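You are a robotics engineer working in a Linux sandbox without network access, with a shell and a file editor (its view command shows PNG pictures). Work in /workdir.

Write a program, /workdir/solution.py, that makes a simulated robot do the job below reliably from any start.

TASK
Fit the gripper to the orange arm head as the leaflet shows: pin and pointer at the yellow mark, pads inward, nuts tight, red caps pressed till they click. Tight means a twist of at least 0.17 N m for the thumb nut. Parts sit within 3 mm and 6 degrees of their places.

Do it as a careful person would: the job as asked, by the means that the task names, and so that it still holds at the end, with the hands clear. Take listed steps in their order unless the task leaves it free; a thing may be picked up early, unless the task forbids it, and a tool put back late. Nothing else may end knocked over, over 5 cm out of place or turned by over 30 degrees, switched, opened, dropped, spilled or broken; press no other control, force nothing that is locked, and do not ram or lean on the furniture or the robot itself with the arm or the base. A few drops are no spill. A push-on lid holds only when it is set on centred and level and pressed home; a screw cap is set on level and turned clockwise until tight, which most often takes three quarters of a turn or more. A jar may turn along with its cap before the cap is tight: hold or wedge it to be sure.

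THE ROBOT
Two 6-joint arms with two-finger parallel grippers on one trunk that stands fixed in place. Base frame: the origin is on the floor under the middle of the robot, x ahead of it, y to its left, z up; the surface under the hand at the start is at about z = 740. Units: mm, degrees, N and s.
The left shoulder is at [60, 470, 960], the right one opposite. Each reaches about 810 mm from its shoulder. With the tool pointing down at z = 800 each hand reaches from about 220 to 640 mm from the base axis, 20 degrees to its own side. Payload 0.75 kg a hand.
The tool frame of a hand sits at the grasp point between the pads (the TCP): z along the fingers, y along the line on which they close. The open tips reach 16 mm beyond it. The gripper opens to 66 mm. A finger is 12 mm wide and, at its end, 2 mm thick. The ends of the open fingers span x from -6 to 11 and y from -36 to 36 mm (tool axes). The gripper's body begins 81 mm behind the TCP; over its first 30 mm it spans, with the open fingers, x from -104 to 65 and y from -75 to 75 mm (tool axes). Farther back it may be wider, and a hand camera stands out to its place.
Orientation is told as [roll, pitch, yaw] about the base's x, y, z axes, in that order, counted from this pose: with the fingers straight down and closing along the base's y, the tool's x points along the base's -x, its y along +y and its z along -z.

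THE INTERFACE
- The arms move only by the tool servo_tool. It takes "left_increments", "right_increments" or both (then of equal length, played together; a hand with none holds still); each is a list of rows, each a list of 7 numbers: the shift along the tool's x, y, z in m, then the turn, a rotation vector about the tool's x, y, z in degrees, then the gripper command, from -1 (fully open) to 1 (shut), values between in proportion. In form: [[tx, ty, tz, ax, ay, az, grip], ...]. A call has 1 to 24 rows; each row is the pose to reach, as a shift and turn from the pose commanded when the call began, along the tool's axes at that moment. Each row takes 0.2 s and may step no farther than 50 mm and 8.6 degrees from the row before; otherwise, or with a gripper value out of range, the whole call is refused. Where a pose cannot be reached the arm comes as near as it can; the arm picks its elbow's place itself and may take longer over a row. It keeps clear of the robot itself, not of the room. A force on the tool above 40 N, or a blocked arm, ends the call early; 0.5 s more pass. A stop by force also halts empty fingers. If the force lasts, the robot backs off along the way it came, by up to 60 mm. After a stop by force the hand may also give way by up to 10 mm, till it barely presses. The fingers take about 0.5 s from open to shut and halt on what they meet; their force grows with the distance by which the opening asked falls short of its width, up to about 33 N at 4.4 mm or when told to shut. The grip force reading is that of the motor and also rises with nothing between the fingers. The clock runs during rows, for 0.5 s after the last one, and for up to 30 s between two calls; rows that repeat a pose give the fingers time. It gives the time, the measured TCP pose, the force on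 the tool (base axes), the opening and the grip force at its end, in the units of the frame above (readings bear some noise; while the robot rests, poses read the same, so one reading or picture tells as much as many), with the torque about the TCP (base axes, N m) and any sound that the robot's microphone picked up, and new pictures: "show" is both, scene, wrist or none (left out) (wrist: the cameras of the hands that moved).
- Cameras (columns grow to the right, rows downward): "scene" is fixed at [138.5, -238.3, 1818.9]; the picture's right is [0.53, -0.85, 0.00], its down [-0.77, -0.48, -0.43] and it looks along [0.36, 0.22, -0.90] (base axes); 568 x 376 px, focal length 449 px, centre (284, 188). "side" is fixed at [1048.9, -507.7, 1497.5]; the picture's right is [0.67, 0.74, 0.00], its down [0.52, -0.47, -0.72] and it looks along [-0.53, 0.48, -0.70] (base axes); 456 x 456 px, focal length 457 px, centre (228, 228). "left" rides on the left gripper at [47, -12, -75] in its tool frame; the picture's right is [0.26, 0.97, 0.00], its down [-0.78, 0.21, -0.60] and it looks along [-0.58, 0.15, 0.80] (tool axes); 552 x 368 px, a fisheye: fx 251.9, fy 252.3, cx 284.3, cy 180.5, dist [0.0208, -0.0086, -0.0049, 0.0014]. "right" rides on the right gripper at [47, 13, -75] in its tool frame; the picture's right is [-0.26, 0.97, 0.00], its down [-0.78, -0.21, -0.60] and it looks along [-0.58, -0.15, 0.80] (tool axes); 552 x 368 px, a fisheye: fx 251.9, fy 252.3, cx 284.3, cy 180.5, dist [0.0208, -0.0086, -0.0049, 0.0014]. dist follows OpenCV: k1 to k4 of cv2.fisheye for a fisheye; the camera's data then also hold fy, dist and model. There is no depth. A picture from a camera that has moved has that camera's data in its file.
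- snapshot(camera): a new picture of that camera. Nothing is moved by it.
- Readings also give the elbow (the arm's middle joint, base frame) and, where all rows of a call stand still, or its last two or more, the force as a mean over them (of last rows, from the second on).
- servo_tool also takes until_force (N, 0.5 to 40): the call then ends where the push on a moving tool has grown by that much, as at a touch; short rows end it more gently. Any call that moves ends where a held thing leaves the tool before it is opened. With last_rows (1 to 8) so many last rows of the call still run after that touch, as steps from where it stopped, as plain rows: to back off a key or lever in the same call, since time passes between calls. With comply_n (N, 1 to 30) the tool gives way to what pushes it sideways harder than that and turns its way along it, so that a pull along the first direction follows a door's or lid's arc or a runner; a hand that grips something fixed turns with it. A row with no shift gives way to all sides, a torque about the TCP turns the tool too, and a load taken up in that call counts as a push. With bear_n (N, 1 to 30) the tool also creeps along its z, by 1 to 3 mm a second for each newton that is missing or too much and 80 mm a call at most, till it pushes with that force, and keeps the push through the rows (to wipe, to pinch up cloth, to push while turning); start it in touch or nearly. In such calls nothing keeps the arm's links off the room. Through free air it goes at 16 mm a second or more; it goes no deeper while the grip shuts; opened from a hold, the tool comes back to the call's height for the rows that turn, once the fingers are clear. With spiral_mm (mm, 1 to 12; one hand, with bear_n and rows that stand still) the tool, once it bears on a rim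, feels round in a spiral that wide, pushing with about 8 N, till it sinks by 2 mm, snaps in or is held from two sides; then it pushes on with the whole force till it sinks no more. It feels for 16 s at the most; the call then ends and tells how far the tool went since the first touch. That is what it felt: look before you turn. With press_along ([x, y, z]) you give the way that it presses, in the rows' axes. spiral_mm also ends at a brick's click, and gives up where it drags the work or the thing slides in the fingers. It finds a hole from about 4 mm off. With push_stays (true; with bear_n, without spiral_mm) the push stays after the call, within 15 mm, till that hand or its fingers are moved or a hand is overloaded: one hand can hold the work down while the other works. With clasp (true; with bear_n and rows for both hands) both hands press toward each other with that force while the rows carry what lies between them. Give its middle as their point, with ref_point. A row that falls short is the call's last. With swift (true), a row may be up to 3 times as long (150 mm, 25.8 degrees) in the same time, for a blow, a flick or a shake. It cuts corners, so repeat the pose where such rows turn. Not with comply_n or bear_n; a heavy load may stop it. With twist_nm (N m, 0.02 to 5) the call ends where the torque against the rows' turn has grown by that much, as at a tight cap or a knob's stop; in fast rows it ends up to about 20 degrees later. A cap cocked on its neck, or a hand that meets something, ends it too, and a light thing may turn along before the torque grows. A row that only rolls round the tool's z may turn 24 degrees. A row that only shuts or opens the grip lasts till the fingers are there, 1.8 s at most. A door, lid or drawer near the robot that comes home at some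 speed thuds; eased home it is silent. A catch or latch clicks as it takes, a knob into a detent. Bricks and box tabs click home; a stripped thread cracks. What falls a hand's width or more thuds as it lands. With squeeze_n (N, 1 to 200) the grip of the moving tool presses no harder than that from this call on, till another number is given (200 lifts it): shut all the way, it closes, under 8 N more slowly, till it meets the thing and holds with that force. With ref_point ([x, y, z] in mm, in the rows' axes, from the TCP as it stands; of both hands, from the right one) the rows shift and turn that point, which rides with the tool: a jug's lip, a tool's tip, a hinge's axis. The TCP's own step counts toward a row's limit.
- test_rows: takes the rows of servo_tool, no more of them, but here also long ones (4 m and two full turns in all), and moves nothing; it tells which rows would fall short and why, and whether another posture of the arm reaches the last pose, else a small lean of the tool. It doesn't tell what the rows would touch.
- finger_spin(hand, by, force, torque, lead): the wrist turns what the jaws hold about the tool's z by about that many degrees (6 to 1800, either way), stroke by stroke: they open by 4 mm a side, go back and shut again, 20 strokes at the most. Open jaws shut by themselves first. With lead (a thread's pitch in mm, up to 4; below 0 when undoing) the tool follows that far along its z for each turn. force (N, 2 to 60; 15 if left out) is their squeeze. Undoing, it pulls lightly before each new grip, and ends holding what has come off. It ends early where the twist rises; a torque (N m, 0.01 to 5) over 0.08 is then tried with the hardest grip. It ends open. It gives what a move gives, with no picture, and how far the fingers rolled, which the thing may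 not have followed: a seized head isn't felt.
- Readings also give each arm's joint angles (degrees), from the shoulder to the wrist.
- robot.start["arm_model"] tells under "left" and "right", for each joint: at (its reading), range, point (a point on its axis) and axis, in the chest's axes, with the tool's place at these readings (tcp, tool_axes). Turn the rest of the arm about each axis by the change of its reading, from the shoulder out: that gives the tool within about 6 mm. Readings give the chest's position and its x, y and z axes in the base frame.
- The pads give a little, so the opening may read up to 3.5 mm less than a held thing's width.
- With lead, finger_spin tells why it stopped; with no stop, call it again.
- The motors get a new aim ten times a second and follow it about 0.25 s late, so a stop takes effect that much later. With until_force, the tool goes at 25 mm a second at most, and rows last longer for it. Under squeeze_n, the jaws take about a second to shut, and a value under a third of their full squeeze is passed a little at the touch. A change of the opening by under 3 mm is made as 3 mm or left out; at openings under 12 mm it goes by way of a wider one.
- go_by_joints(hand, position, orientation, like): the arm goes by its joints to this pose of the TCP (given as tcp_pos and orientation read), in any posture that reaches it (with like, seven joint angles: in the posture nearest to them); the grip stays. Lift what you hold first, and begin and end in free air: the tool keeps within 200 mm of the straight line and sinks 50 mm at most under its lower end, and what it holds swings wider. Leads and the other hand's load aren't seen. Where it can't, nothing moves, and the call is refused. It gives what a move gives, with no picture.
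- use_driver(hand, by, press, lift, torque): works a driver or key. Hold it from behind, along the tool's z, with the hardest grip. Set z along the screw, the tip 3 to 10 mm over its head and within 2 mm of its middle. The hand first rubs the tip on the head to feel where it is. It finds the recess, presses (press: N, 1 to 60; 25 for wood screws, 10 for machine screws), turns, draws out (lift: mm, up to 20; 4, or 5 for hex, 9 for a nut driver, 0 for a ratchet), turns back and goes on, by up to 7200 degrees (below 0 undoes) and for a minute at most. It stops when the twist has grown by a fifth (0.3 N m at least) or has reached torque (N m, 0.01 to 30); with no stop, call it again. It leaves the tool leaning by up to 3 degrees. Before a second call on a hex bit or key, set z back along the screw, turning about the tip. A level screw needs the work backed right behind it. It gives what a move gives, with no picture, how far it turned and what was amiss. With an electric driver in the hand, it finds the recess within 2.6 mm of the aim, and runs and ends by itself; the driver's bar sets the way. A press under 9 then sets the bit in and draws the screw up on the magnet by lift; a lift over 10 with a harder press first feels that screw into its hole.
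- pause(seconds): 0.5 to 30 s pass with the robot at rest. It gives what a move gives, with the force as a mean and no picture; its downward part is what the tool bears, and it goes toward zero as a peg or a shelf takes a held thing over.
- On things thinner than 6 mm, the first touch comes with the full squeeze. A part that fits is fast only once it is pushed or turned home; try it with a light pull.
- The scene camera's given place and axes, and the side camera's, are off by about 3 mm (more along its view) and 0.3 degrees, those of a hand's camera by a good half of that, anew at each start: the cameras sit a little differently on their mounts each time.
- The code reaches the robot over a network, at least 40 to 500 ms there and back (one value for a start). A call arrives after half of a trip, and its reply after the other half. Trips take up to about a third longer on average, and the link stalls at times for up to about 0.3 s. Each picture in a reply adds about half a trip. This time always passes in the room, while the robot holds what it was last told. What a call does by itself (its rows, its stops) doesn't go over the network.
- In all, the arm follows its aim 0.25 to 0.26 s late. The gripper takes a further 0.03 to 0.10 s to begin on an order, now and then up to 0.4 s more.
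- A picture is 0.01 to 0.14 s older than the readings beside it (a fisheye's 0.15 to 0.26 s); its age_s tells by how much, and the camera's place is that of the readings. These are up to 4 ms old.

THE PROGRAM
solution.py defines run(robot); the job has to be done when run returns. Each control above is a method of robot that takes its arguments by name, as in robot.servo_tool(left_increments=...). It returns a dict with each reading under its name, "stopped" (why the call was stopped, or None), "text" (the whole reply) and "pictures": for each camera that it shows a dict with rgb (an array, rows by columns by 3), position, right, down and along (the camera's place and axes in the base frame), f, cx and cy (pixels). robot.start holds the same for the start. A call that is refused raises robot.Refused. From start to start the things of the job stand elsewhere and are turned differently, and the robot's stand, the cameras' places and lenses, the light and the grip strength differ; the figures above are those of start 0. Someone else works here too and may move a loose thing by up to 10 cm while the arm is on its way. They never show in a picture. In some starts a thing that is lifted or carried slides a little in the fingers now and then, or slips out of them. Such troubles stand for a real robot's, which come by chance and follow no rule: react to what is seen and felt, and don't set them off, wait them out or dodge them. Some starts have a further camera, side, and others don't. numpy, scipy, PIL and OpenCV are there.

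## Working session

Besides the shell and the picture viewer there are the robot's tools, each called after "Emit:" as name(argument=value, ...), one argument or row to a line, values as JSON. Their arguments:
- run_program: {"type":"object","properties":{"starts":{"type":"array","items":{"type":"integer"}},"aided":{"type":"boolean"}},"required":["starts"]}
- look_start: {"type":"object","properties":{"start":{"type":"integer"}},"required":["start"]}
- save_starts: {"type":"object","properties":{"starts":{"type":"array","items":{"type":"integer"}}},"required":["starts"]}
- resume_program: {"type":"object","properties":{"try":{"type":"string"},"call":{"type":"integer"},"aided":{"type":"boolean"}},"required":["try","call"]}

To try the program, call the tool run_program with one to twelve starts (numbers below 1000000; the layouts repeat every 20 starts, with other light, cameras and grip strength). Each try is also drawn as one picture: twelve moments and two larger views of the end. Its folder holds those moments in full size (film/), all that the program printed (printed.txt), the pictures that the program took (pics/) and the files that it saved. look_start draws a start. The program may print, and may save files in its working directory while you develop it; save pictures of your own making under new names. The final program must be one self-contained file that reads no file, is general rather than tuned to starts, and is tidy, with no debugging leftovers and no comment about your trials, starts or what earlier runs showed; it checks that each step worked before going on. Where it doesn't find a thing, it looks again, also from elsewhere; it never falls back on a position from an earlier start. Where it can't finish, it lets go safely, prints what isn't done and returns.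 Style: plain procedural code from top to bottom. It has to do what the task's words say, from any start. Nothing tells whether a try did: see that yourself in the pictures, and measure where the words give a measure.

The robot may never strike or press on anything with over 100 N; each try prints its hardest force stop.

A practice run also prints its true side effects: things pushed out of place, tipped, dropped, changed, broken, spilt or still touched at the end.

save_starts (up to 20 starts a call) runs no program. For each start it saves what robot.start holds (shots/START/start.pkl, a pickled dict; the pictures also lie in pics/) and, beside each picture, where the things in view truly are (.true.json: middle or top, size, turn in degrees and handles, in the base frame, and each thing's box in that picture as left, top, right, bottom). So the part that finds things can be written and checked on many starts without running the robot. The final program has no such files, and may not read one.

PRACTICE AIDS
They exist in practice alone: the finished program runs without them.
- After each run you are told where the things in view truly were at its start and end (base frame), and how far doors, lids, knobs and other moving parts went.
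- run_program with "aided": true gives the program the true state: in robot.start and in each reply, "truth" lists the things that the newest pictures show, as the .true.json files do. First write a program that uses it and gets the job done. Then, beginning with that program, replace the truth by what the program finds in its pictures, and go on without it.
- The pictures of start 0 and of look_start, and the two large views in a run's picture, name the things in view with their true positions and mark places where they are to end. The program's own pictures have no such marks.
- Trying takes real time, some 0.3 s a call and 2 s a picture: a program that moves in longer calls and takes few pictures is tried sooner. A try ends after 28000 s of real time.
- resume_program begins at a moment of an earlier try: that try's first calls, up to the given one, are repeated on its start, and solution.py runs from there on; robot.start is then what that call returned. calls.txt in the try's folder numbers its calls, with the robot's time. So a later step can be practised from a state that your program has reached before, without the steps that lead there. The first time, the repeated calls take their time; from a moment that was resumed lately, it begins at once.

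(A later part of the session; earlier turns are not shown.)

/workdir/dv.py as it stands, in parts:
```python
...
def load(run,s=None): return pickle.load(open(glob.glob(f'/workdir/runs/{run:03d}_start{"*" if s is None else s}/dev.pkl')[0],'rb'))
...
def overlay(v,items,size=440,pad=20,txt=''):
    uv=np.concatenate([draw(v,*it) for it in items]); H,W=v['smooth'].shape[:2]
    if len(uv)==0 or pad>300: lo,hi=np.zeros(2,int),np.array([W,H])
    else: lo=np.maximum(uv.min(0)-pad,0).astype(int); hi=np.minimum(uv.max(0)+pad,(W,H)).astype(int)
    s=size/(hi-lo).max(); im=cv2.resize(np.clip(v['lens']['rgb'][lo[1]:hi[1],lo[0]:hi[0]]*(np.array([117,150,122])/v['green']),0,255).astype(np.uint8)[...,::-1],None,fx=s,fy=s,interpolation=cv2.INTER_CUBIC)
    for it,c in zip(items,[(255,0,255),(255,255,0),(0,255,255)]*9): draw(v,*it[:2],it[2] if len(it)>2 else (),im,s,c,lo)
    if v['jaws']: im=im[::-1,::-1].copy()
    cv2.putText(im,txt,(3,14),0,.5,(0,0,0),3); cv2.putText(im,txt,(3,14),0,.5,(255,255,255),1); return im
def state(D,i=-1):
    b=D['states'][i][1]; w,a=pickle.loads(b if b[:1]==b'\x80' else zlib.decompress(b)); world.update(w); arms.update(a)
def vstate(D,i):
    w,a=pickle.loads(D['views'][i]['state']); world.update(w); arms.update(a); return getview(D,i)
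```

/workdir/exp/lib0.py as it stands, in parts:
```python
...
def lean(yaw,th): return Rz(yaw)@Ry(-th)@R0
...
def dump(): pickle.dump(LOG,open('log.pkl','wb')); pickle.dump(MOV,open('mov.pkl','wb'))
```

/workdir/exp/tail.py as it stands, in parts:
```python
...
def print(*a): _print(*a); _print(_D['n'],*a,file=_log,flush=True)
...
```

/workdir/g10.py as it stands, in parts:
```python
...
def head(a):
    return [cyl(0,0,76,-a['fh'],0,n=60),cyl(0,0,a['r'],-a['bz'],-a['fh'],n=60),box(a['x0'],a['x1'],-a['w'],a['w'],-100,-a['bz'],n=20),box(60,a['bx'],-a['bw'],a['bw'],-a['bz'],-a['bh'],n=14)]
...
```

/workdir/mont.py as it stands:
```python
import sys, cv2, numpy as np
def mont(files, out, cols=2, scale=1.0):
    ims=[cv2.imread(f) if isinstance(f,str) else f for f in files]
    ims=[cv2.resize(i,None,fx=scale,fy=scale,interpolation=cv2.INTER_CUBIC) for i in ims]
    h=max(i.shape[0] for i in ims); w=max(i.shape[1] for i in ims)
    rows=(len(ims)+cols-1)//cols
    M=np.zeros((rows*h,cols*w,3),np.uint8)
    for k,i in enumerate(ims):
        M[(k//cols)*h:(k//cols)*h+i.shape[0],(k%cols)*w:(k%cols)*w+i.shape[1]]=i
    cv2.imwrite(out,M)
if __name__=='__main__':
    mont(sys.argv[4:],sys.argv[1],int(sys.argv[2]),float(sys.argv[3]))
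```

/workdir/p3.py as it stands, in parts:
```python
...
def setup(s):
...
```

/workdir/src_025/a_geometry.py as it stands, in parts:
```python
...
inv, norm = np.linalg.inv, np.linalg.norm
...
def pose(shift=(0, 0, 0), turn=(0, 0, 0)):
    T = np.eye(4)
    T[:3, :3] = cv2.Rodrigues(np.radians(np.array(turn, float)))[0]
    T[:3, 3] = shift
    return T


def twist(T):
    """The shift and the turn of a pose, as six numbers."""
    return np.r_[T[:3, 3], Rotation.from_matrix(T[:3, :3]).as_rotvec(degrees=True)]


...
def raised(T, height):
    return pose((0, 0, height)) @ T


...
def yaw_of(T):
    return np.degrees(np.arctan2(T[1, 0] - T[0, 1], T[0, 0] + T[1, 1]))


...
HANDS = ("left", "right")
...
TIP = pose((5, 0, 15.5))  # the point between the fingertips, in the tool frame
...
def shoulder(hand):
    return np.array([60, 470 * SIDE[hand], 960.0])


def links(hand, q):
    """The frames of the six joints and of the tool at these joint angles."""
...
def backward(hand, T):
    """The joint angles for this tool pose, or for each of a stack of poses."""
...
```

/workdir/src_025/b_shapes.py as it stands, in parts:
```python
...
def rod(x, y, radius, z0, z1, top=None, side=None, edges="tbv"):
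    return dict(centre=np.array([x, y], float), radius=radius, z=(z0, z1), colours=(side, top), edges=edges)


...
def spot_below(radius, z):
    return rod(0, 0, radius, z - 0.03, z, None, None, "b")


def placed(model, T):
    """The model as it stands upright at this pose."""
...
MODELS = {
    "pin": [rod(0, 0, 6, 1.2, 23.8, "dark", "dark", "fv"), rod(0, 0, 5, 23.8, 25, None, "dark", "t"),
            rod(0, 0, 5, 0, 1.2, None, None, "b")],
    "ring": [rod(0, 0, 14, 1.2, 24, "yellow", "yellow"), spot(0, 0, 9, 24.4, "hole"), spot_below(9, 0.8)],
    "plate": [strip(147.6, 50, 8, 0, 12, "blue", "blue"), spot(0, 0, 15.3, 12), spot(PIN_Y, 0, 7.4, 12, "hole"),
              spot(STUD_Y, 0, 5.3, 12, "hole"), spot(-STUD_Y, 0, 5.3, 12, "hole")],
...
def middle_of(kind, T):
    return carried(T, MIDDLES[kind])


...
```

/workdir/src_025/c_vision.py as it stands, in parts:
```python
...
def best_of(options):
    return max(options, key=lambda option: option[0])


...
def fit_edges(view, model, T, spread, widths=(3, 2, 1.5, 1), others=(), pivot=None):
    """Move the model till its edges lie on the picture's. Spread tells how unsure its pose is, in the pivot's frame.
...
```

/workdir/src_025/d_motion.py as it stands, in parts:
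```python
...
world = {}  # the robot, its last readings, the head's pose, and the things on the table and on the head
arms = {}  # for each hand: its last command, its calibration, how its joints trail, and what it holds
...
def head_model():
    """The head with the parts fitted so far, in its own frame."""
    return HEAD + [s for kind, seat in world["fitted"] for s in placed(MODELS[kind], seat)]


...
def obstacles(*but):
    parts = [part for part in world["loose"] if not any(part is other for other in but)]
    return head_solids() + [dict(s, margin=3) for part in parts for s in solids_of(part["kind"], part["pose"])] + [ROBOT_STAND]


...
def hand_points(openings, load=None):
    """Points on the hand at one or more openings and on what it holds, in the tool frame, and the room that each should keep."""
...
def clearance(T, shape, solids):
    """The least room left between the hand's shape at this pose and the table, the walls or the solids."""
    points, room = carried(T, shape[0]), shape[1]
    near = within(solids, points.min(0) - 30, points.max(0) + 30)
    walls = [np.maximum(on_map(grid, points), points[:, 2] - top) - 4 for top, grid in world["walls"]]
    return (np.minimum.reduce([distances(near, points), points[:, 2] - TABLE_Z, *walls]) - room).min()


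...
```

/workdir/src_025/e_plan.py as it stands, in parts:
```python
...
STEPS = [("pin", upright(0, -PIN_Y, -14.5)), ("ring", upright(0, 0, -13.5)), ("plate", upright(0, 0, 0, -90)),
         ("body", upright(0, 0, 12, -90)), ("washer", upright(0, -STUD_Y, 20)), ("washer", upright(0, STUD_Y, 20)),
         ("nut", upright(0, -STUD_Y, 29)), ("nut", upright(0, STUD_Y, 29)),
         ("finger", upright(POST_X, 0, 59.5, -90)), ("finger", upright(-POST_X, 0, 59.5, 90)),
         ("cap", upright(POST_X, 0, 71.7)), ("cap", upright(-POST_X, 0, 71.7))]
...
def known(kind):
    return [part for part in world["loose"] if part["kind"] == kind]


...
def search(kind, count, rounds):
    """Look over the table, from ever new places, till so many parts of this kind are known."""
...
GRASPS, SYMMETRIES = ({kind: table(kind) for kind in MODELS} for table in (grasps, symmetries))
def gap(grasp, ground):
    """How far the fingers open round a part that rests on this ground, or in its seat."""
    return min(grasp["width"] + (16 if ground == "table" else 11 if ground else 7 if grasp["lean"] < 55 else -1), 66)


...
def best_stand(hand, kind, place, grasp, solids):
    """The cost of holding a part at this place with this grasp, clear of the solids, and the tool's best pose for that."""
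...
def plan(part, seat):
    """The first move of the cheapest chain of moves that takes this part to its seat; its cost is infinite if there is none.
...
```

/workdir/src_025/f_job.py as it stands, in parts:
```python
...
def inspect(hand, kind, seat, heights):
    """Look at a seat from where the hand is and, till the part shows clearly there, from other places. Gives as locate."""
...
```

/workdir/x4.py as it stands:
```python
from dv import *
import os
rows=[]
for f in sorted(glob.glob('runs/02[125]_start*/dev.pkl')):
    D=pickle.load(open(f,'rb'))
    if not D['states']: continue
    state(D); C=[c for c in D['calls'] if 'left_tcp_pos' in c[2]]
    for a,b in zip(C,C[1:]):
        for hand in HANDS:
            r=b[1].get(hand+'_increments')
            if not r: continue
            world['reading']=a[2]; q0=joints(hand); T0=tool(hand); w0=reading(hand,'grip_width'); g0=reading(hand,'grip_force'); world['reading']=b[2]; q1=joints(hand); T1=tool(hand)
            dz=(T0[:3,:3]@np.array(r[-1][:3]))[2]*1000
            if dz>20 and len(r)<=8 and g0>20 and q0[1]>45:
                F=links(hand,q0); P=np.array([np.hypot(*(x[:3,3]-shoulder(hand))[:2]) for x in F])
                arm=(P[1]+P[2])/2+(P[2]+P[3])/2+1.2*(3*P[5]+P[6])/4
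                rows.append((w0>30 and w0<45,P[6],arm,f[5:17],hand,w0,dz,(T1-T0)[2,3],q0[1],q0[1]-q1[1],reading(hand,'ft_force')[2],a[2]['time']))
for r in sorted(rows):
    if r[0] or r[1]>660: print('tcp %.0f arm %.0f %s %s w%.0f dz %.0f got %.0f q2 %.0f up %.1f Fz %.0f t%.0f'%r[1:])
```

```bash
cd /workdir && cat p3.py; export OMP_NUM_THREADS=1; cat > y2.py <<'E'
from p3 import *
for s in (0,3,7,11,12,13,18):
    setup(s); world['fitted']=STEPS[:10]; world['loose']=[]; kind,seat=STEPS[10]; solids=obstacles()
    print(s,world['head'][:2,3].round())
    place=dict(pose=world['head']@seat,ground=None)
    for hand in HANDS:
        out=[]
        for g in GRASPS['cap']:
            if abs(g['lean'])>91: continue
            c,T=best_stand(hand,'cap',place,g,solids)
            if np.isfinite(c):
                out.append('%d:%.1f(r%.1f q%s)'%(g['lean'],c-(min(g['lean'],0)/20)**2,clearance(T,hand_points([gap(g,None),15]),solids),backward(hand,T)[3:].round().astype(int).tolist()))
        print('  ',hand,' '.join(out))
E
python y2.py
```

```text
from dv import *
import json, multiprocessing as mp
def setup(s):
    st=pickle.load(open(f'shots/{s}/start.pkl','rb')); ts={}
    for f in glob.glob(f'shots/{s}/pics/*.true.json'):
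        j=json.load(open(f)); j=j if isinstance(j,list) else j.get('things',j)
        for t in j: ts[(t['name'],tuple(t['centre']))]=t
    parts=[dict(zip(('kind','pose'),tpose(t)),ground='table',sure=1) for t in ts.values() if t['name'] in NAME]
    p=st['pictures']['scene']; v=make_view(p,camera_pose(p),table_colour(p['rgb'])); h=find_head(v)[1]
    world.update(head=upright(*{3:(440,70),5:(440,70),16:(440,70),7:(490,-30),11:(490,120),12:(490,70),14:(490,70),13:(540,-30),18:(540,-80)}.get(s,(490,20)),840),fitted=[],loose=parts,tried=[],detours=0)
    world['table'],world['walls']=map_table([v],head_solids())
    D=glob.glob('runs/02[0-3]_start*'); D=[d for d in sorted(D) if int(d.split('start')[1])%20==s and glob.glob(d+'/dev.pkl') and pickle.load(open(d+'/dev.pkl','rb'))['states']]
    if D:
        w,a=pickle.loads(zlib.decompress(pickle.load(open(D[-1]+'/dev.pkl','rb'))['states'][0][1])); world['table'],world['walls']=w['table'],w['walls']
        for p in w['loose']:
            if missing(p['kind']) and not any(norm(p['pose'][:2,3]-q['pose'][:2,3])<25 for q in parts): parts.append(dict(p,ground='table'))
    return bool(D)
def wl(T): return np.degrees(np.arctan2(-T[2,0],-T[2,2]))
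def simulate(kind,seat,only=None):
    out=''; world['detours']=0
    for k in range(6):
        part,m=min(((p,plan(p,seat)) for p in ([only] if only else known(kind))),key=lambda o:o[1]['cost'])
        if not np.isfinite(m['cost']): out+=' IMPOSSIBLE'; break
        out+=' %s%d/%d'%(m['hand'][0],wl(m['start']),wl(m['end']))+('(%.0f)'%m['cost'] if k==0 else '')
        if not m['ground']: break
        part.update(pose=m['end']@inv(m['grasp']['tool']),ground=m['ground']); world['detours']+=1; only=part
        if m['ground']=='grey': out+='F'
    world['loose']=[p for p in world['loose'] if p is not part]
    return out
def job(s):
    real=setup(s); t0=time.process_time(); out=[]
    for kind,seat in STEPS:
        out.append(kind[:2]+(simulate(kind,seat) if known(kind) else ' ?')); world['fitted'].append((kind,seat))
    return '%2d%s %s %.0fs '%(s,' ' if real else '*',world['head'][:2,3],time.process_time()-t0)+' | '.join(out)
if __name__=='__main__':
    with mp.Pool(2) as p:
        for l in p.imap(job,list(map(int,sys.argv[1:])) or range(20)): print(l,flush=True)
0 [490.  20.]
   left 66:11.6(r1.4 q[67, 76, -93]) 72:10.0(r2.2 q[74, 76, -98]) 78:9.7(r2.6 q[81, 77, -103]) 84:9.8(r2.9 q[87, 79, -106]) 90:10.3(r1.2 q[93, 81, -109])
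   right 72:12.3(r1.3 q[75, 68, -95]) 78:12.0(r1.5 q[83, 68, -101]) 84:12.2(r1.7 q[90, 70, -106]) 90:12.4(r1.4 q[96, 72, -110])
3 [440.  70.]
   left -90:12.4(r1.1 q[87, 97, 66]) -84:12.2(r0.9 q[82, 95, 68]) -78:12.2(r0.7 q[76, 93, 69]) -72:12.2(r0.4 q[71, 91, 71]) -66:13.8(r0.4 q[64, 96, 77]) -54:7.8(r1.7 q[54, 87, 79]) -48:8.1(r1.5 q[48, 87, 82]) -42:9.5(r1.7 q[42, 93, 85]) -36:11.2(r1.0 q[36, 93, 87]) 42:10.9(r1.2 q[42, 93, -94]) 48:9.2(r2.0 q[48, 94, -96]) 54:8.1(r1.7 q[54, 87, -100]) 60:5.3(r3.5 q[60, 88, -102]) 66:5.1(r3.7 q[67, 83, -107]) 72:5.5(r4.0 q[73, 85, -110]) 78:6.0(r4.2 q[78, 87, -113]) 84:6.6(r3.5 q[83, 90, -116]) 90:7.4(r1.8 q[89, 93, -118])
   right 66:12.5(r1.4 q[67, 67, -87]) 72:10.6(r2.2 q[75, 67, -94]) 78:10.2(r2.6 q[82, 67, -100]) 84:10.2(r2.9 q[90, 69, -105]) 90:10.7(r1.2 q[97, 71, -110])
7 [490. -30.]
   left 72:13.2(r1.3 q[74, 67, -92]) 78:12.8(r1.5 q[82, 68, -99]) 84:12.9(r1.7 q[89, 69, -104]) 90:14.2(r0.8 q[101, 67, -115])
   right 66:10.9(r1.4 q[68, 76, -95]) 72:9.4(r2.2 q[74, 76, -100]) 78:9.2(r2.6 q[81, 78, -104]) 84:9.3(r2.9 q[87, 79, -108]) 90:9.8(r1.2 q[93, 82, -111])
11 [490. 120.]
   left -90:13.1(r0.5 q[88, 94, 65]) -84:13.0(r0.5 q[83, 92, 67]) -78:13.2(r0.2 q[77, 89, 69]) -72:14.0(r0.3 q[71, 94, 75]) -54:10.9(r1.0 q[54, 91, 81]) -48:12.3(r0.4 q[48, 91, 84]) 54:12.1(r0.7 q[54, 91, -98]) 60:8.4(r2.4 q[59, 91, -100]) 66:6.9(r3.7 q[65, 92, -102]) 72:6.4(r3.3 q[72, 88, -108]) 78:6.5(r3.7 q[77, 90, -110]) 84:6.7(r3.2 q[83, 92, -113]) 90:7.4(r1.8 q[88, 94, -114])
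   right 
12 [490.  70.]
   left -90:14.6(r0.5 q[90, 90, 70]) -84:14.4(r0.5 q[84, 88, 72]) -78:14.6(r0.2 q[79, 86, 74]) 60:11.2(r1.2 q[60, 83, -95]) 66:8.5(r2.6 q[67, 84, -98]) 72:7.9(r3.3 q[73, 85, -102]) 78:7.8(r3.7 q[79, 86, -105]) 84:8.0(r3.2 q[84, 88, -107]) 90:8.7(r1.2 q[92, 85, -115])
   right 78:16.1(r0.6 q[82, 59, -95])
13 [540. -30.]
   left 
   right 72:15.5(r0.4 q[74, 69, -93]) 78:15.3(r0.6 q[82, 70, -99]) 84:15.5(r0.7 q[89, 71, -104])
18 [540. -80.]
   left 
   right 72:13.0(r1.3 q[73, 78, -96]) 78:12.8(r1.5 q[80, 79, -100]) 84:12.9(r1.7 q[86, 81, -104]) 90:14.0(r0.8 q[95, 78, -113])
```

```bash
cd /workdir && export OMP_NUM_THREADS=1; cat x7.py; cat > y3.py <<'E'
from dv import *
import re
ims=[]
for f in sorted(glob.glob('runs/025_start*/log.txt')):
    s=f.split('start')[1].split('/')[0]; L=open(f).read().split('\n'); D=None; side=False
    for l in L:
        m=re.search(r'==== (\w+) <.*> (\w+) lean(-?\d+)',l)
        if m: side=m[1]=='cap' and abs(int(m[3]))>55; hand=m[2]; k=0; lean=int(m[3])
        m=re.search(r' load v(\d+).* t(\d+)$',l)
        if m and side and k<2:
            k+=1; D=D or load(25,s); state(D); v=vstate(D,int(m[1])); ld=arms[hand]['load']
            base=pose(ld['pose'][:3,3],twist(inv(ld['tool']))[3:]); T=v['tool']@base; tip=v['tool']@TIP; out=[]; fits=[]
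            c=pose(middle_of('cap',T),twist(tip)[3:])
            for t in (-12,-8,-4,0,4,8,12):
                fs=[fit_edges(v,MODELS['cap'],c@pose((x,0,z),(0,t,0))@inv(c)@T,(3,1,3,.1,.1,.1),(5,3,2,1.5,1),pivot=c)[:2] for x,z in ((0,0),(-4,0),(4,0))]
                b=best_of(fs); out.append(b[0]); fits.append(b[1])
            print(s,m[1],lean,'true tilt',m[2],np.round(out,2),(inv(v['tool'])@fits[3]-inv(ld['tool']))[:3,3].round(1))
            if k==2 and len(ims)<12: ims.append(overlay(v,[(MODELS['cap'],fits[3])],330,14,txt='%s %s l%d'%(s,m[1],lean)))
mont(ims,4,'view/a.png') if 0 else None
import inspect; print(inspect.signature(mont)); pickle.dump(ims,open('view/ims.pkl','wb'))
E
python y3.py
```

```text
from dv import *
ims=[]
for a in sys.argv[1:]:
    r,s,i=map(int,a.split(':')); D=load(r,s); state(D); v=vstate(D,i); h=v['cam']; L=arms[h]['load']; T0=v['tool']@L['pose']
    world['reading']=[c[2] for c in D['calls'][:v['call']] if 'left_tcp_pos' in c[2]][-1]
    f=measure_load(h,v); T=v['tool']@L['pose']
    ims.append(overlay(v,[(MODELS[L['kind']],T),(MODELS[L['kind']],T0)],400,pad=25,txt='%d v%d f%.2f lean %d'%(s,i,f,L['lean'])))
mont(ims,'view/a.png',4)
123 89 66 true tilt 1 [0.65 0.8  0.89 0.74 0.55 0.56 0.5 ] [-2.2  1.   4.3]
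123 90 66 true tilt 5 [0.62 0.75 0.77 0.77 0.61 0.58 0.48] [-2.5  0.6  5.4]
125 95 60 true tilt 1 [0.56 0.68 0.81 0.54 0.54 0.53 0.6 ] [-2.2 -0.6  3.2]
125 96 60 true tilt 4 [0.75 0.83 0.94 0.72 0.63 0.56 0.61] [-3.1  0.1  5.2]
127 88 72 true tilt 0 [0.75 0.81 0.86 0.75 0.57 0.5  0.45] [-2.5  0.   2.4]
127 89 72 true tilt 2 [0.71 0.88 0.92 0.78 0.58 0.51 0.41] [-1.6  0.  -0.2]
131 95 66 true tilt 0 [0.55 0.77 0.45 0.4  0.48 0.55 0.43] [ 3.4 -0.4 -1.1]
131 96 66 true tilt 3 [0.72 0.6  0.9  0.85 0.72 0.69 0.55] [-1.3  0.8  2.6]
131 100 78 true tilt 0 [0.63 0.74 0.6  0.54 0.59 0.61 0.62] [-2.8 -0.5  0.6]
131 101 78 true tilt 6 [0.75 0.7  0.68 0.8  0.56 0.47 0.43] [-3.4  0.7  2.7]
131 124 90 true tilt 0 [0.46 0.56 0.63 0.74 0.58 0.51 0.46] [-1.8 -0.   1.8]
131 125 90 true tilt 0 [0.42 0.44 0.51 0.67 0.61 0.41 0.46] [-2.8  0.8  5. ]
131 128 60 true tilt 1 [0.53 0.57 0.74 0.63 0.72 0.63 0.6 ] [-2.  -0.1  1.2]
131 129 60 true tilt 1 [0.55 0.54 0.73 0.58 0.63 0.61 0.6 ] [-0.9 -0.8 -2.1]
133 96 72 true tilt 0 [0.64 0.76 0.76 0.59 0.46 0.46 0.46] [-3.6 -0.6 -0.1]
133 97 72 true tilt 3 [0.82 0.88 0.88 0.6  0.44 0.43 0.45] [-4.3  0.1  1.2]
133 121 72 true tilt 1 [0.66 0.48 0.53 0.52 0.5  0.49 0.5 ] [-1.4  0.5 -1.7]
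133 122 72 true tilt 5 [0.74 0.87 0.93 0.75 0.56 0.44 0.4 ] [-1.6  0.4  0.8]
134 89 72 true tilt 0 [0.39 0.78 0.89 0.83 0.62 0.53 0.48] [-0.9  0.7  2.2]
134 90 72 true tilt 0 [0.68 0.82 0.84 0.87 0.71 0.55 0.54] [-0.9  0.5  3. ]
136 86 60 true tilt 1 [0.64 0.66 0.77 0.64 0.62 0.58 0.65] [-1.9  0.6  1.4]
136 87 60 true tilt 3 [0.63 0.69 0.8  0.74 0.74 0.55 0.61] [-1.7  0.4  1.1]
137 103 66 true tilt 0 [0.69 0.77 0.82 0.72 0.67 0.66 0.5 ] [-0.   0.3 -1.4]
137 104 66 true tilt 0 [0.64 0.77 0.81 0.77 0.73 0.69 0.59] [-1.   1.   1.6]
(files, out, cols=2, scale=1.0)
```

```bash
cd /workdir && export OMP_NUM_THREADS=1; cat > y4.py <<'E'
from dv import *
ims=[]
for s,i in ((123,90),(125,96),(127,89),(131,96),(133,97),(134,90),(136,87),(137,104)):
    D=load(25,s); state(D); v=vstate(D,i); hand=v['cam']; ld=arms[hand]['load']; head=world['head']; seat=STEPS[10][1]
    oth=placed(MODELS['cap'],v['tool']@ld['pose']); piv=pose((head@seat)[:3,3],twist(v['tool'])[3:]); out=[]
    for t in (-6,-4,-2,0,2,4):
        f,T,_=fit_edges(v,head_model(),piv@pose(turn=(0,t,0))@inv(piv)@head,(3,3,3,1,1,1),(6,4,3,2,1.5,1),oth,piv); out.append((f,T))
    f,T=best_of(out); print(s,np.round([o[0] for o in out],2),twist(inv(piv)@T@inv(head)@piv).round(1),v['joints'].round())
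    if len(ims)<4: ims.append(overlay(v,[(head_model(),T,oth)],800,400,txt='%d'%s))
mont(ims,'view/a.png',2)
E
python y4.py
```

```text
123 [0.6  0.64 0.68 0.69 0.69 0.69] [-0.8  0.3 -0.7 -0.2  1.1  0.5] [  26.   49.   54.   58.   85. -101.]
125 [0.74 0.78 0.79 0.79 0.79 0.78] [-0.7 -0.1  0.8 -0.   0.4  0.1] [  24.   50.   49.   61.   89. -100.]
127 [0.76 0.77 0.77 0.77 0.78 0.78] [ 0.   0.6  0.2 -0.3  1.  -0.1] [ 26.  58.  42.  68.  78. -95.]
131 [0.53 0.61 0.62 0.63 0.63 0.63] [-1.  -0.9  1.1 -0.5  0.9  0.3] [  17.   54.   49.   69.   89. -106.]
133 [0.68 0.69 0.69 0.69 0.68 0.64] [-0.5  0.3  1.   0.2 -0.  -0.3] [ 26.  61.  36.  66.  67. -88.]
134 [0.76 0.77 0.77 0.77 0.77 0.77] [-0.5  0.5  0.5  0.1  0.9  0.1] [ 21.  59.  42.  73.  85. -97.]
136 [0.76 0.78 0.79 0.79 0.79 0.79] [-1.5 -0.4  2.   0.2  0.7  0.6] [ 26.  53.  44.  55.  92. -98.]
137 [0.65 0.65 0.7  0.7  0.69 0.68] [-0.6 -0.   0.9  0.   0.6  0.3] [ 26.  59.  37.  68.  77. -88.]
```

View /workdir/view/a.png

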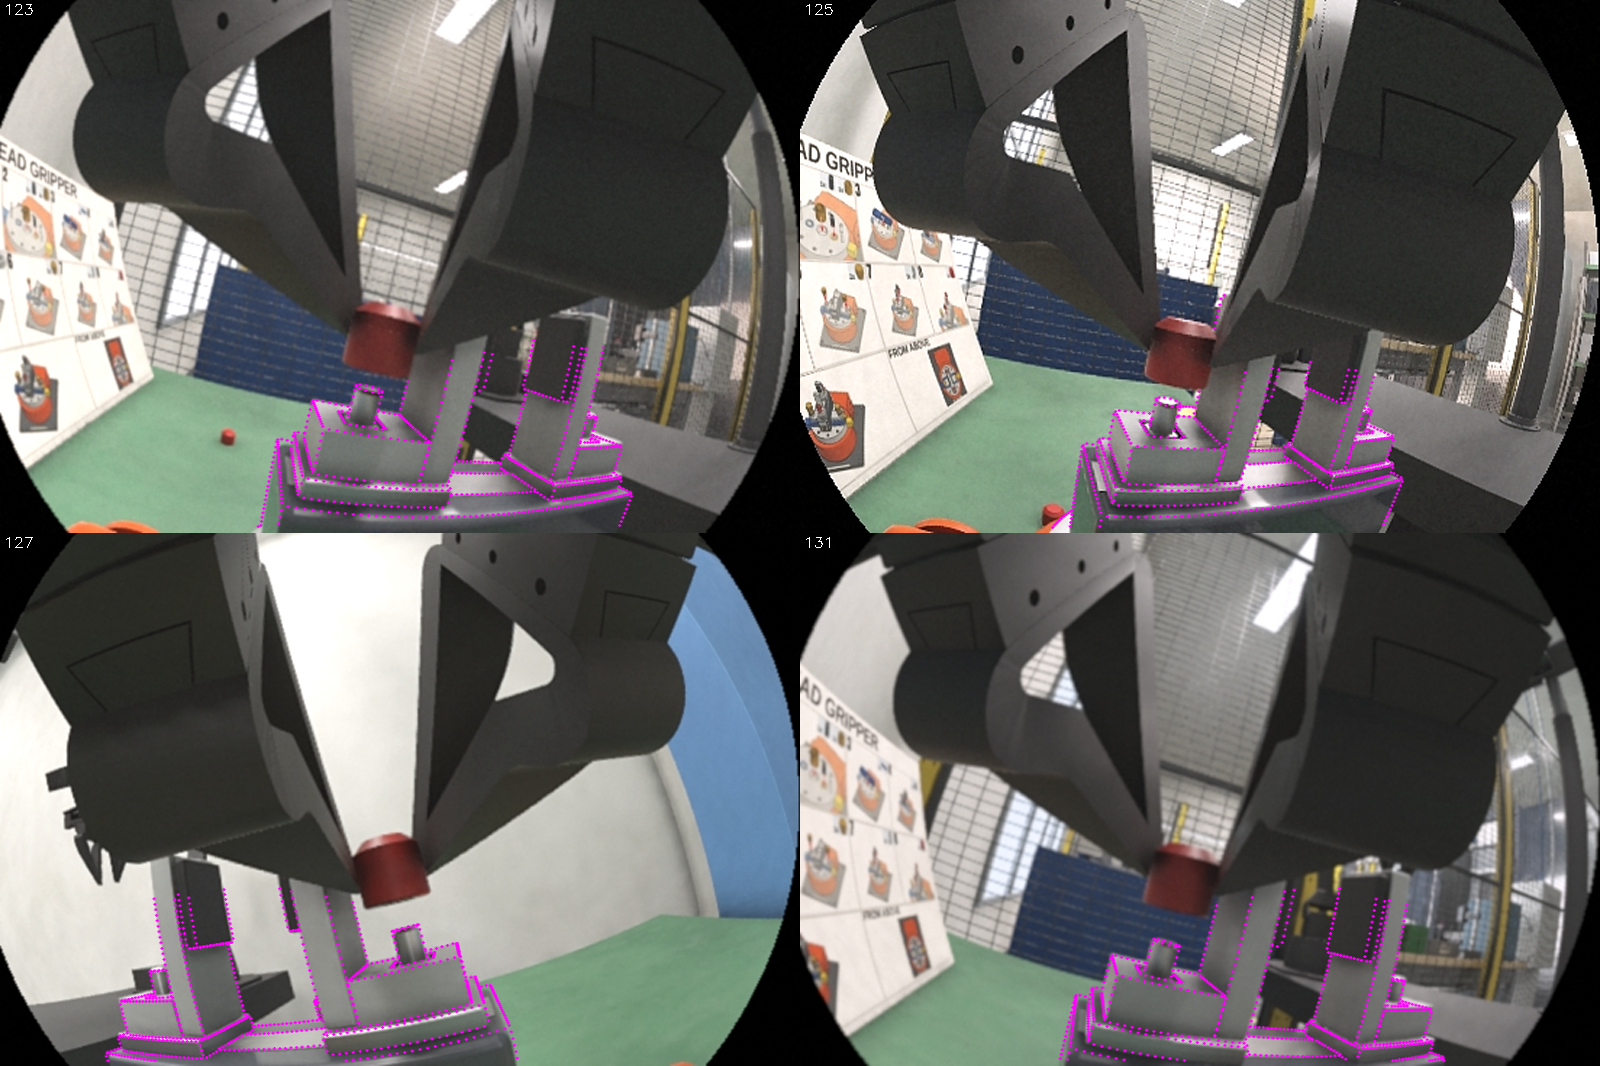

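```bash
cd /workdir && export OMP_NUM_THREADS=1; cat > y5.py <<'E'
from dv import *
ims=[]
for s,i in ((123,89),(125,95),(127,88),(127,89),(131,124),(134,89),(134,90),(137,104)):
    D=load(25,s); state(D); v=vstate(D,i); hand=v['cam']; ld=arms[hand]['load']
    base=pose(ld['pose'][:3,3],twist(inv(ld['tool']))[3:]); T=v['tool']@base;  c=pose(middle_of('cap',T),twist(v['tool'])[3:])
    f,T=best_of(fit_edges(v,MODELS['cap'],c@pose((x,0,z))@inv(c)@T,(3,1,3,.1,.1,.1),(5,3,2,1.5,1),pivot=c)[:2] for x,z in ((0,0),(-4,0),(4,0)))
    ims.append(overlay(v,[(MODELS['cap'],T,(),)],400,16,txt='%d f%.2f lean%d'%(s,f,ld['lean'])))
mont(ims,'view/a.png',4)
E
python y5.py
```

```text
(no output)
```

View /workdir/view/a.png

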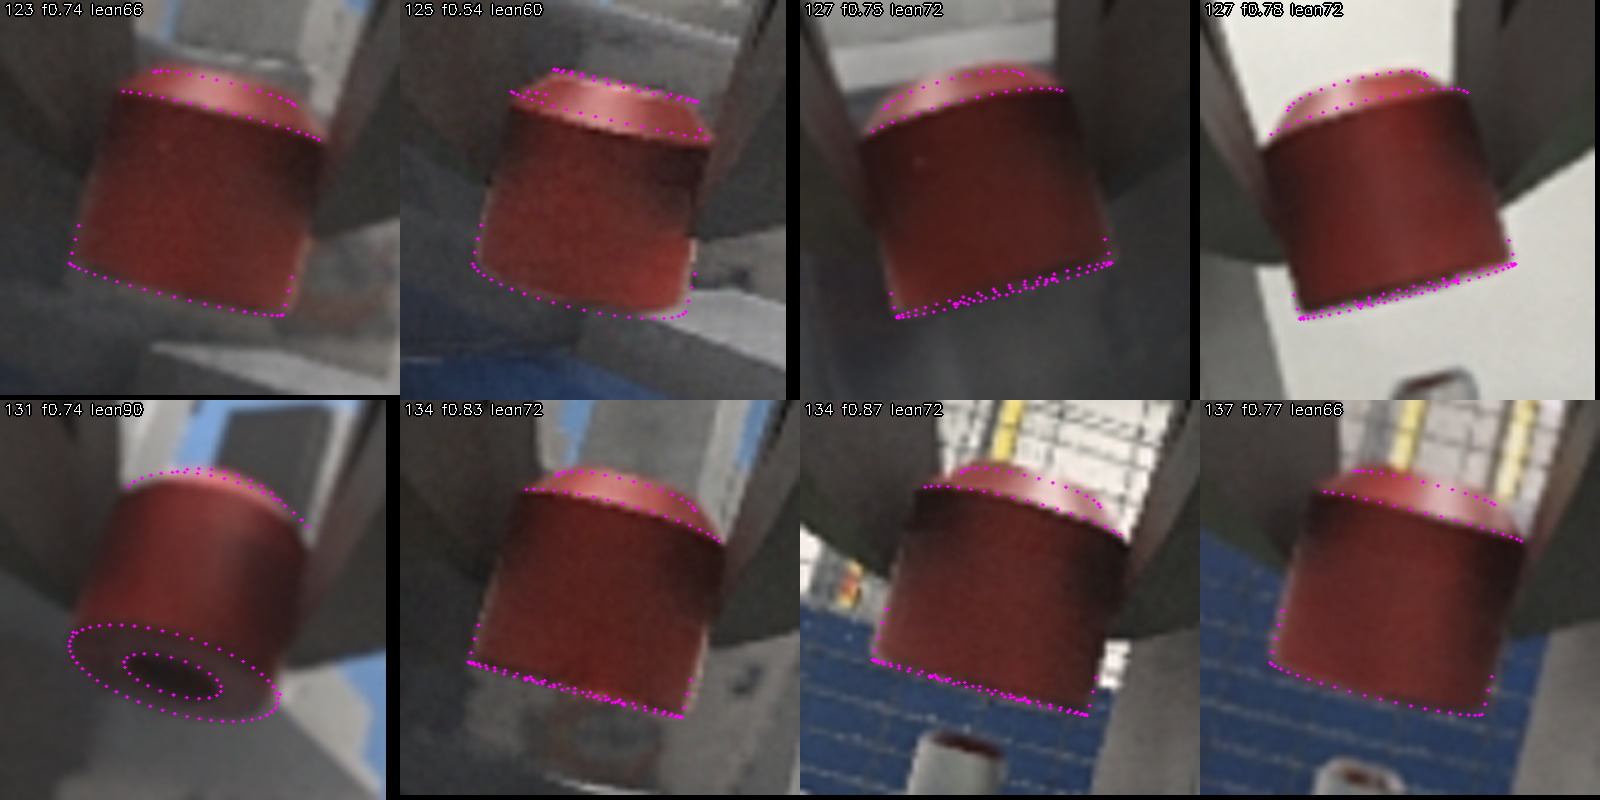

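```bash
cd /workdir && export OMP_NUM_THREADS=1; cat > y6.py <<'E'
from dv import *
V=[]
for s,ii in ((123,(89,)),(125,(95,)),(127,(88,89)),(131,(124,125,128)),(134,(89,90)),(136,(86,)),(137,(103,104)),(133,(96,))):
    D=load(25,s); state(D)
    for i in ii:
        v=vstate(D,i); hand=v['cam']; ld=arms[hand]['load']
        base=pose(ld['pose'][:3,3],twist(inv(ld['tool']))[3:]); T=v['tool']@base;  c=pose(middle_of('cap',T),twist(v['tool'])[3:])
        f,T=best_of(fit_edges(v,MODELS['cap'],c@pose((x,0,z))@inv(c)@T,(3,1,3,.1,.1,.1),(5,3,2,1.5,1),pivot=c)[:2] for x,z in ((0,0),(-4,0),(4,0)))
        V.append((v,T,pose(middle_of('cap',T),twist(v['tool'])[3:]),inv(ld['tool'])))
def mk(h1,r2,h2,R=9): return [rod(0,0,R,0,h1,"red","red"),rod(0,0,r2,h1,h2,"red","red","t"),spot_below(4.2,0)]
for h1,r2,h2 in itertools.product((13.6,14,14.5),(6,6.5,7),(16.6,17)):
    M=mk(h1,r2,h2); fs=[fit_edges(v,M,T,(3,1,3,.1,.1,.1),(3,2,1.5,1),pivot=c)[:2] for v,T,c,n in V]
    gs=[fit_edges(v,M,f[1],(3,1,3,.1,6,.1),(3,2,1.5,1,1),pivot=c)[:2] for (v,T,c,n),f in zip(V,fs)]
    t=[twist(inv(c)@g[1]@inv(T)@c)[4] for (v,T,c,n),g in zip(V,gs)]
    print(h1,r2,h2,'f %.3f wide %.3f tilt %.1f+-%.1f'%(np.mean([f[0] for f in fs]),np.mean([f[0] for f in gs]),np.mean(t),np.std(t)),np.mean([(inv(v['tool'])@f[1]-n)[:3,3] for (v,T,c,n),f in zip(V,fs)],0).round(1))
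E
python y6.py
```

```text
13.6 6 16.6 f 0.842 wide 0.853 tilt -0.7+-1.0 [-1.1  0.1 -0.5]
13.6 6 17 f 0.844 wide 0.841 tilt 0.7+-1.5 [-1.5  0.3  0.4]
13.6 6.5 16.6 f 0.840 wide 0.838 tilt -0.3+-0.9 [-1.2  0.2 -0.4]
13.6 6.5 17 f 0.804 wide 0.810 tilt 0.7+-2.0 [-1.5  0.3  0.5]
13.6 7 16.6 f 0.812 wide 0.813 tilt -0.0+-1.3 [-1.2  0.2 -0.2]
13.6 7 17 f 0.751 wide 0.756 tilt 0.1+-1.8 [-1.4  0.2  0.4]
14 6 16.6 f 0.740 wide 0.833 tilt -1.9+-1.6 [-1.7  0.4  1.1]
14 6 17 f 0.848 wide 0.864 tilt -1.1+-0.9 [-1.6  0.3  1. ]
14 6.5 16.6 f 0.791 wide 0.833 tilt -1.5+-1.3 [-1.6  0.3  1. ]
14 6.5 17 f 0.837 wide 0.856 tilt -0.6+-0.9 [-1.7  0.3  1.2]
14 7 16.6 f 0.790 wide 0.813 tilt -1.1+-1.1 [-1.6  0.3  1.1]
14 7 17 f 0.819 wide 0.830 tilt -0.2+-1.1 [-1.8  0.3  1.4]
14.5 6 16.6 f 0.720 wide 0.754 tilt -1.8+-2.3 [-2.   0.3  2.2]
14.5 6 17 f 0.729 wide 0.794 tilt -2.1+-1.8 [-2.   0.3  2.1]
14.5 6.5 16.6 f 0.714 wide 0.754 tilt -1.8+-2.2 [-2.   0.3  2.2]
14.5 6.5 17 f 0.728 wide 0.819 tilt -1.7+-1.5 [-2.   0.3  2.3]
14.5 7 16.6 f 0.714 wide 0.783 tilt -2.0+-1.9 [-2.2  0.4  2.7]
14.5 7 17 f 0.756 wide 0.808 tilt -1.4+-1.5 [-2.2  0.4  2.9]
```

```bash
cd /workdir && export OMP_NUM_THREADS=1; python x4.py | cut -c1-150; cat > y7.py <<'E'
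from p3 import *
def lever(hand,T):
    F=links(hand,backward(hand,T)); P=np.array([np.hypot(*(x[:3,3]-shoulder(hand))[:2]) for x in F])
    return (P[1]+P[2])/2+(P[2]+P[3])/2+1.2*(3*P[5]+P[6])/4+1.3*P[6]
def job(s):
    setup(s); world['fitted']=STEPS[:3]; world['loose']=[p for p in world['loose'] if p['kind'] not in('pin','ring','plate')]; kind,seat=STEPS[3]
    if not known('body'): return '%d ?'%s
    part=known('body')[0]; out='%2d %s y%d'%(s,part['pose'][:2,3].round(),yaw_of(part['pose']))
    for k in range(4):
        m=plan(part,seat); h=m['hand']
        if not np.isfinite(m['cost']): return out+' IMPOSSIBLE'
        out+=' | %s%d c%.0f %.0f q%.0f -> %s %.0f/%.0f'%(h[0],m['grasp']['lean'],m['cost'],lever(h,m['start']),backward(h,m['start'])[1],(m['end']@inv(m['grasp']['tool']))[:2,3].round(),lever(h,m['end']),lever(h,raised(m['end'],40)))
        if not m['ground']: break
        part['pose']=m['end']@inv(m['grasp']['tool']); world['detours']+=1
    return out
if __name__=='__main__':
  with mp.Pool(2) as p:
    for l in p.imap(job,range(20)): print(l,flush=True)
E
python y7.py
```

```text
tcp 660 arm 1258 022_start90/ right w12 dz 22 got 0 q2 49 up 0.1 Fz 0 t1328
tcp 660 arm 1240 025_start134 right w17 dz 48 got -0 q2 47 up 0.1 Fz -4 t1372
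tcp 661 arm 1245 022_start86/ right w12 dz 30 got 6 q2 48 up 0.3 Fz -2 t1206
tcp 661 arm 1230 022_start89/ right w23 dz 47 got 28 q2 54 up 3.3 Fz -5 t1276
tcp 661 arm 1239 022_start86/ right w12 dz 22 got 0 q2 47 up -0.0 Fz -1 t1219
tcp 662 arm 1243 022_start82/ right w12 dz 20 got 0 q2 47 up -0.0 Fz -1 t1234
tcp 663 arm 1252 025_start137 right w12 dz 28 got 4 q2 48 up 0.3 Fz -2 t1141
tcp 663 arm 1230 025_start136 right w12 dz 22 got 0 q2 46 up 0.1 Fz -1 t1019
tcp 664 arm 1280 025_start131 left w23 dz 39 got 26 q2 60 up 2.4 Fz -4 t517
tcp 665 arm 1224 022_start83/ right w12 dz 25 got 6 q2 45 up 0.0 Fz -2 t1078
tcp 668 arm 1287 025_start134 right w20 dz 42 got 25 q2 61 up 2.9 Fz -3 t357
tcp 669 arm 1287 025_start136 left w27 dz 49 got 31 q2 60 up 2.7 Fz -4 t190
tcp 670 arm 1288 025_start134 left w23 dz 49 got 24 q2 61 up 2.7 Fz -4 t502
tcp 670 arm 1318 025_start133 right w17 dz 30 got 17 q2 61 up 0.4 Fz -1 t1432
tcp 670 arm 1320 025_start133 right w17 dz 31 got 13 q2 61 up 0.8 Fz -1 t1430
tcp 672 arm 1322 025_start133 right w17 dz 29 got 13 q2 61 up 1.0 Fz -1 t1443
tcp 672 arm 1313 025_start133 right w17 dz 29 got 6 q2 59 up 0.0 Fz -2 t1383
tcp 672 arm 1251 025_start134 right w12 dz 23 got 2 q2 48 up 0.1 Fz -3 t1203
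tcp 672 arm 1292 022_start86/ right w20 dz 49 got 26 q2 62 up 2.9 Fz -4 t502
tcp 673 arm 1320 025_start133 right w17 dz 50 got 14 q2 61 up 0.5 Fz -3 t1450
tcp 673 arm 1315 025_start133 right w17 dz 25 got 7 q2 60 up 0.2 Fz -3 t1340
tcp 673 arm 1317 025_start133 right w17 dz 47 got 11 q2 60 up 0.4 Fz -2 t1400
tcp 673 arm 1314 025_start133 right w17 dz 29 got 12 q2 60 up 0.3 Fz -1 t1381
tcp 673 arm 1309 025_start133 right w17 dz 49 got 11 q2 59 up 0.4 Fz -2 t1361
tcp 673 arm 1316 025_start133 right w17 dz 51 got 25 q2 60 up 0.8 Fz 0 t1438
tcp 674 arm 1314 025_start133 right w17 dz 47 got 13 q2 60 up 0.4 Fz -2 t1379
tcp 674 arm 1315 025_start133 right w17 dz 49 got 17 q2 60 up 0.5 Fz -1 t1390
tcp 674 arm 1312 025_start133 right w17 dz 49 got 16 q2 59 up 0.5 Fz -2 t1371
tcp 674 arm 1318 025_start133 right w17 dz 30 got 7 q2 61 up 1.6 Fz -3 t1326
tcp 674 arm 1314 025_start133 right w17 dz 49 got 7 q2 60 up 0.4 Fz -4 t1355
tcp 675 arm 1316 025_start133 right w17 dz 48 got 11 q2 60 up 0.4 Fz -3 t1337
tcp 675 arm 1315 025_start133 right w17 dz 50 got 9 q2 60 up 0.4 Fz -3 t1347
tcp 675 arm 1335 022_start84/ right w17 dz 37 got 0 q2 66 up 0.2 Fz -3 t1634
tcp 676 arm 1316 025_start133 right w17 dz 29 got 32 q2 60 up 1.5 Fz -3 t1321
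tcp 677 arm 1325 025_start133 right w17 dz 88 got 1 q2 62 up -0.2 Fz 3 t1570
tcp 679 arm 1302 022_start81/ right w16 dz 43 got 26 q2 63 up 3.0 Fz -4 t1370
tcp 680 arm 1263 025_start127 left w10 dz 20 got 0 q2 52 up 0.0 Fz -0 t156
tcp 681 arm 1270 025_start133 right w23 dz 43 got 0 q2 51 up -0.1 Fz -10 t830
tcp 693 arm 1310 025_start133 right w21 dz 29 got 28 q2 65 up 3.4 Fz -4 t455
tcp 696 arm 1306 022_start86/ right w17 dz 43 got 27 q2 64 up 3.1 Fz -3 t1411
tcp 700 arm 1324 025_start131 right w23 dz 48 got 23 q2 66 up 2.7 Fz -3 t1180
tcp 707 arm 1312 025_start138 right w50 dz 44 got 23 q2 66 up 2.7 Fz -6 t263
tcp 708 arm 1305 022_start98/ right w50 dz 48 got 26 q2 65 up 3.4 Fz -5 t328
tcp 466 arm 1176 022_start84/ left w42 dz 56 got 34 q2 54 up 3.2 Fz -8 t391
tcp 518 arm 1101 022_start86/ left w42 dz 59 got 34 q2 45 up 3.6 Fz -8 t392
tcp 518 arm 1198 022_start80/ left w42 dz 22 got 4 q2 54 up 0.5 Fz -7 t350
tcp 519 arm 1131 022_start80/ left w42 dz 60 got 33 q2 48 up 3.3 Fz -8 t384
tcp 519 arm 1105 022_start81/ left w42 dz 51 got 32 q2 45 up 3.6 Fz -8 t348
tcp 521 arm 1213 022_start86/ left w42 dz 22 got 4 q2 55 up 0.5 Fz -8 t357
tcp 523 arm 1189 025_start123 left w42 dz 46 got 35 q2 51 up 3.3 Fz -8 t296
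tcp 524 arm 1200 022_start83/ left w42 dz 60 got 33 q2 52 up 2.6 Fz -7 t313
tcp 524 arm 1214 025_start135 left w42 dz 23 got 6 q2 54 up 0.7 Fz -8 t401
tcp 544 arm 1065 025_start127 left w42 dz 53 got 33 q2 46 up 4.1 Fz -8 t329
tcp 565 arm 1236 025_start131 left w42 dz 45 got 33 q2 55 up 3.0 Fz -8 t309
tcp 579 arm 1181 025_start134 left w42 dz 54 got 34 q2 49 up 3.4 Fz -8 t298
tcp 588 arm 1290 025_start135 left w42 dz 42 got 30 q2 63 up 3.0 Fz -7 t388
tcp 590 arm 1189 025_start133 left w32 dz 57 got 33 q2 57 up 4.1 Fz -8 t347
tcp 590 arm 1289 022_start89/ left w42 dz 67 got 43 q2 64 up 2.9 Fz -8 t316
tcp 610 arm 1253 022_start86/ left w42 dz 66 got 36 q2 57 up 3.5 Fz -8 t339
tcp 614 arm 1257 022_start81/ left w42 dz 50 got 38 q2 58 up 3.3 Fz -7 t301
tcp 617 arm 1214 022_start88/ left w42 dz 38 got 3 q2 46 up 0.1 Fz -7 t332
tcp 618 arm 1217 022_start89/ left w42 dz 31 got 9 q2 46 up 0.8 Fz -6 t326
tcp 619 arm 1219 022_start89/ left w42 dz 37 got 12 q2 46 up 0.4 Fz -7 t328
tcp 619 arm 1224 025_start137 left w42 dz 39 got -0 q2 47 up -0.1 Fz -6 t448
tcp 620 arm 1226 022_start80/ left w42 dz 50 got 14 q2 47 up -0.0 Fz -8 t406
tcp 620 arm 1222 022_start90/ left w42 dz 29 got 5 q2 46 up 0.5 Fz -6 t382
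tcp 620 arm 1266 022_start84/ left w42 dz 71 got 36 q2 58 up 2.6 Fz -8 t347
tcp 620 arm 1219 022_start89/ left w42 dz 22 got 0 q2 47 up 0.0 Fz -6 t361
tcp 620 arm 1224 025_start137 left w42 dz 22 got 5 q2 46 up 0.8 Fz -6 t426
tcp 620 arm 1222 022_start82/ left w42 dz 31 got 6 q2 46 up 0.6 Fz -7 t357
tcp 621 arm 1210 022_start89/ left w42 dz 65 got 3 q2 46 up 0.4 Fz -7 t345
tcp 621 arm 1221 022_start81/ left w42 dz 25 got 1 q2 46 up 0.2 Fz -6 t363
tcp 621 arm 1221 022_start82/ left w42 dz 28 got 9 q2 46 up 1.1 Fz -5 t359
tcp 621 arm 1227 022_start81/ left w42 dz 25 got 2 q2 48 up 0.0 Fz -6 t373
tcp 621 arm 1222 022_start80/ left w42 dz 26 got 1 q2 47 up 0.0 Fz -6 t444
tcp 621 arm 1220 022_start90/ left w42 dz 25 got 2 q2 46 up 0.2 Fz -5 t380
tcp 622 arm 1225 022_start80/ left w42 dz 24 got 4 q2 46 up 1.0 Fz -5 t398
tcp 622 arm 1217 022_start80/ left w42 dz 20 got 17 q2 46 up 0.8 Fz -8 t430
tcp 622 arm 1215 022_start90/ left w42 dz 66 got 5 q2 46 up 0.7 Fz -8 t401
tcp 622 arm 1221 022_start80/ left w42 dz 66 got 6 q2 47 up 0.6 Fz -7 t428
tcp 622 arm 1228 022_start82/ left w42 dz 23 got 0 q2 48 up 0.0 Fz -5 t368
tcp 623 arm 1225 022_start86/ left w42 dz 33 got 4 q2 46 up 0.5 Fz -7 t407
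tcp 623 arm 1227 022_start86/ left w42 dz 23 got 1 q2 48 up -0.0 Fz -7 t421
tcp 624 arm 1225 022_start84/ left w42 dz 23 got -0 q2 47 up -0.0 Fz -5 t421
tcp 625 arm 1228 022_start84/ left w42 dz 34 got 10 q2 47 up 1.4 Fz -5 t405
tcp 628 arm 1238 022_start88/ left w42 dz 59 got 32 q2 55 up 2.9 Fz -7 t310
tcp 653 arm 1265 025_start127 left w42 dz 30 got 6 q2 52 up 0.5 Fz -7 t339
tcp 654 arm 1298 025_start137 left w32 dz 61 got 37 q2 63 up 3.5 Fz -9 t367
tcp 655 arm 1269 025_start127 left w42 dz 40 got 2 q2 54 up 0.2 Fz -9 t350
tcp 657 arm 1302 022_start90/ left w32 dz 57 got 35 q2 64 up 4.0 Fz -7 t327
tcp 661 arm 1272 022_start80/ left w42 dz 59 got 37 q2 58 up 3.2 Fz -8 t335
tcp 663 arm 1307 025_start138 left w42 dz 68 got 32 q2 65 up 3.5 Fz -8 t326
tcp 664 arm 1313 022_start82/ left w32 dz 61 got 37 q2 65 up 3.7 Fz -7 t304
tcp 680 arm 1313 025_start125 left w42 dz 62 got 32 q2 66 up 3.8 Fz -9 t280
tcp 704 arm 1335 025_start139 left w42 dz 75 got 5 q2 67 up 0.3 Fz -15 t398
tcp 706 arm 1310 025_start138 right w32 dz 68 got 1 q2 66 up 0.6 Fz -16 t408
 0 [695. 278.] y88 | l30 c11 2132 q58 -> [552. 303.] 1880/1870 | l30 c8 1804 q47 -> [490.  20.] 2032/2027
 1 [650. 266.] y23 | l24 c11 2010 q55 -> [490.  20.] 1983/1977
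 2 [736. 329.] y173 | l30 c17 2123 q59 -> [552. 297.] 1665/1646 | l30 c8 1688 q38 -> [490.  20.] 2032/2027
 3 [551. 294.] y52 | l6 c5 1853 q50 -> [440.  70.] 1887/1883
 4 [627. 236.] y86 | l18 c11 2036 q55 -> [550. 303.] 1781/1768 | l30 c8 1898 q57 -> [490.  20.] 2032/2027
 5 [698. 220.] y107 | l42 c12 2200 q66 -> [473. 382.] 1711/1700 | l6 c6 1453 q30 -> [440.  70.] 1887/1883
 6 [634. 253.] y21 | l24 c11 1972 q53 -> [490.  20.] 1983/1977
 7 [568. 257.] y-63 | l48 c9 1781 q46 -> [490. -30.] 2122/2116
 8 [644. 217.] y-150 | l30 c6 2078 q57 -> [490.  20.] 2032/2027
 9 [616. 267.] y-29 | l30 c7 2061 q65 -> [490.  20.] 2032/2027
10 [698. 218.] y168 | l24 c17 2149 q63 -> [552. 297.] 1680/1663 | l30 c8 1688 q38 -> [490.  20.] 2032/2027
11 [522. 355.] y-180 | l6 c4 1658 q39 -> [490. 120.] 1895/1890
12 [587. 340.] y-121 | l18 c5 1789 q41 -> [490.  70.] 1950/1945
13 [627. 239.] y31 | l48 c15 1960 q57 -> [540. -30.] 2153/2147
14 [637. 411.] y-61 | l18 c5 1937 q49 -> [490.  70.] 1950/1945
15 [634. 274.] y156 | l6 c16 2000 q57 -> [550. 217.] 1821/1808 | l30 c8 1859 q48 -> [490.  20.] 2032/2027
16 [506. 385.] y-72 IMPOSSIBLE
17 [714. 282.] y147 | l24 c17 2139 q62 -> [552. 337.] 1624/1605 | l30 c8 1658 q37 -> [490.  20.] 2032/2027
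18 [645. 135.] y19 | l-42 c24 2158 q64 -> [413. 298.] 1688/1678 | l0 c21 1385 q28 -> [453. 158.] 1770/1757 | r42 c17 2227 q66 -> [540. -80.] 1945/1936
19 [637. 257.] y-107 | l30 c6 1957 q48 -> [490.  20.] 2032/2027
```

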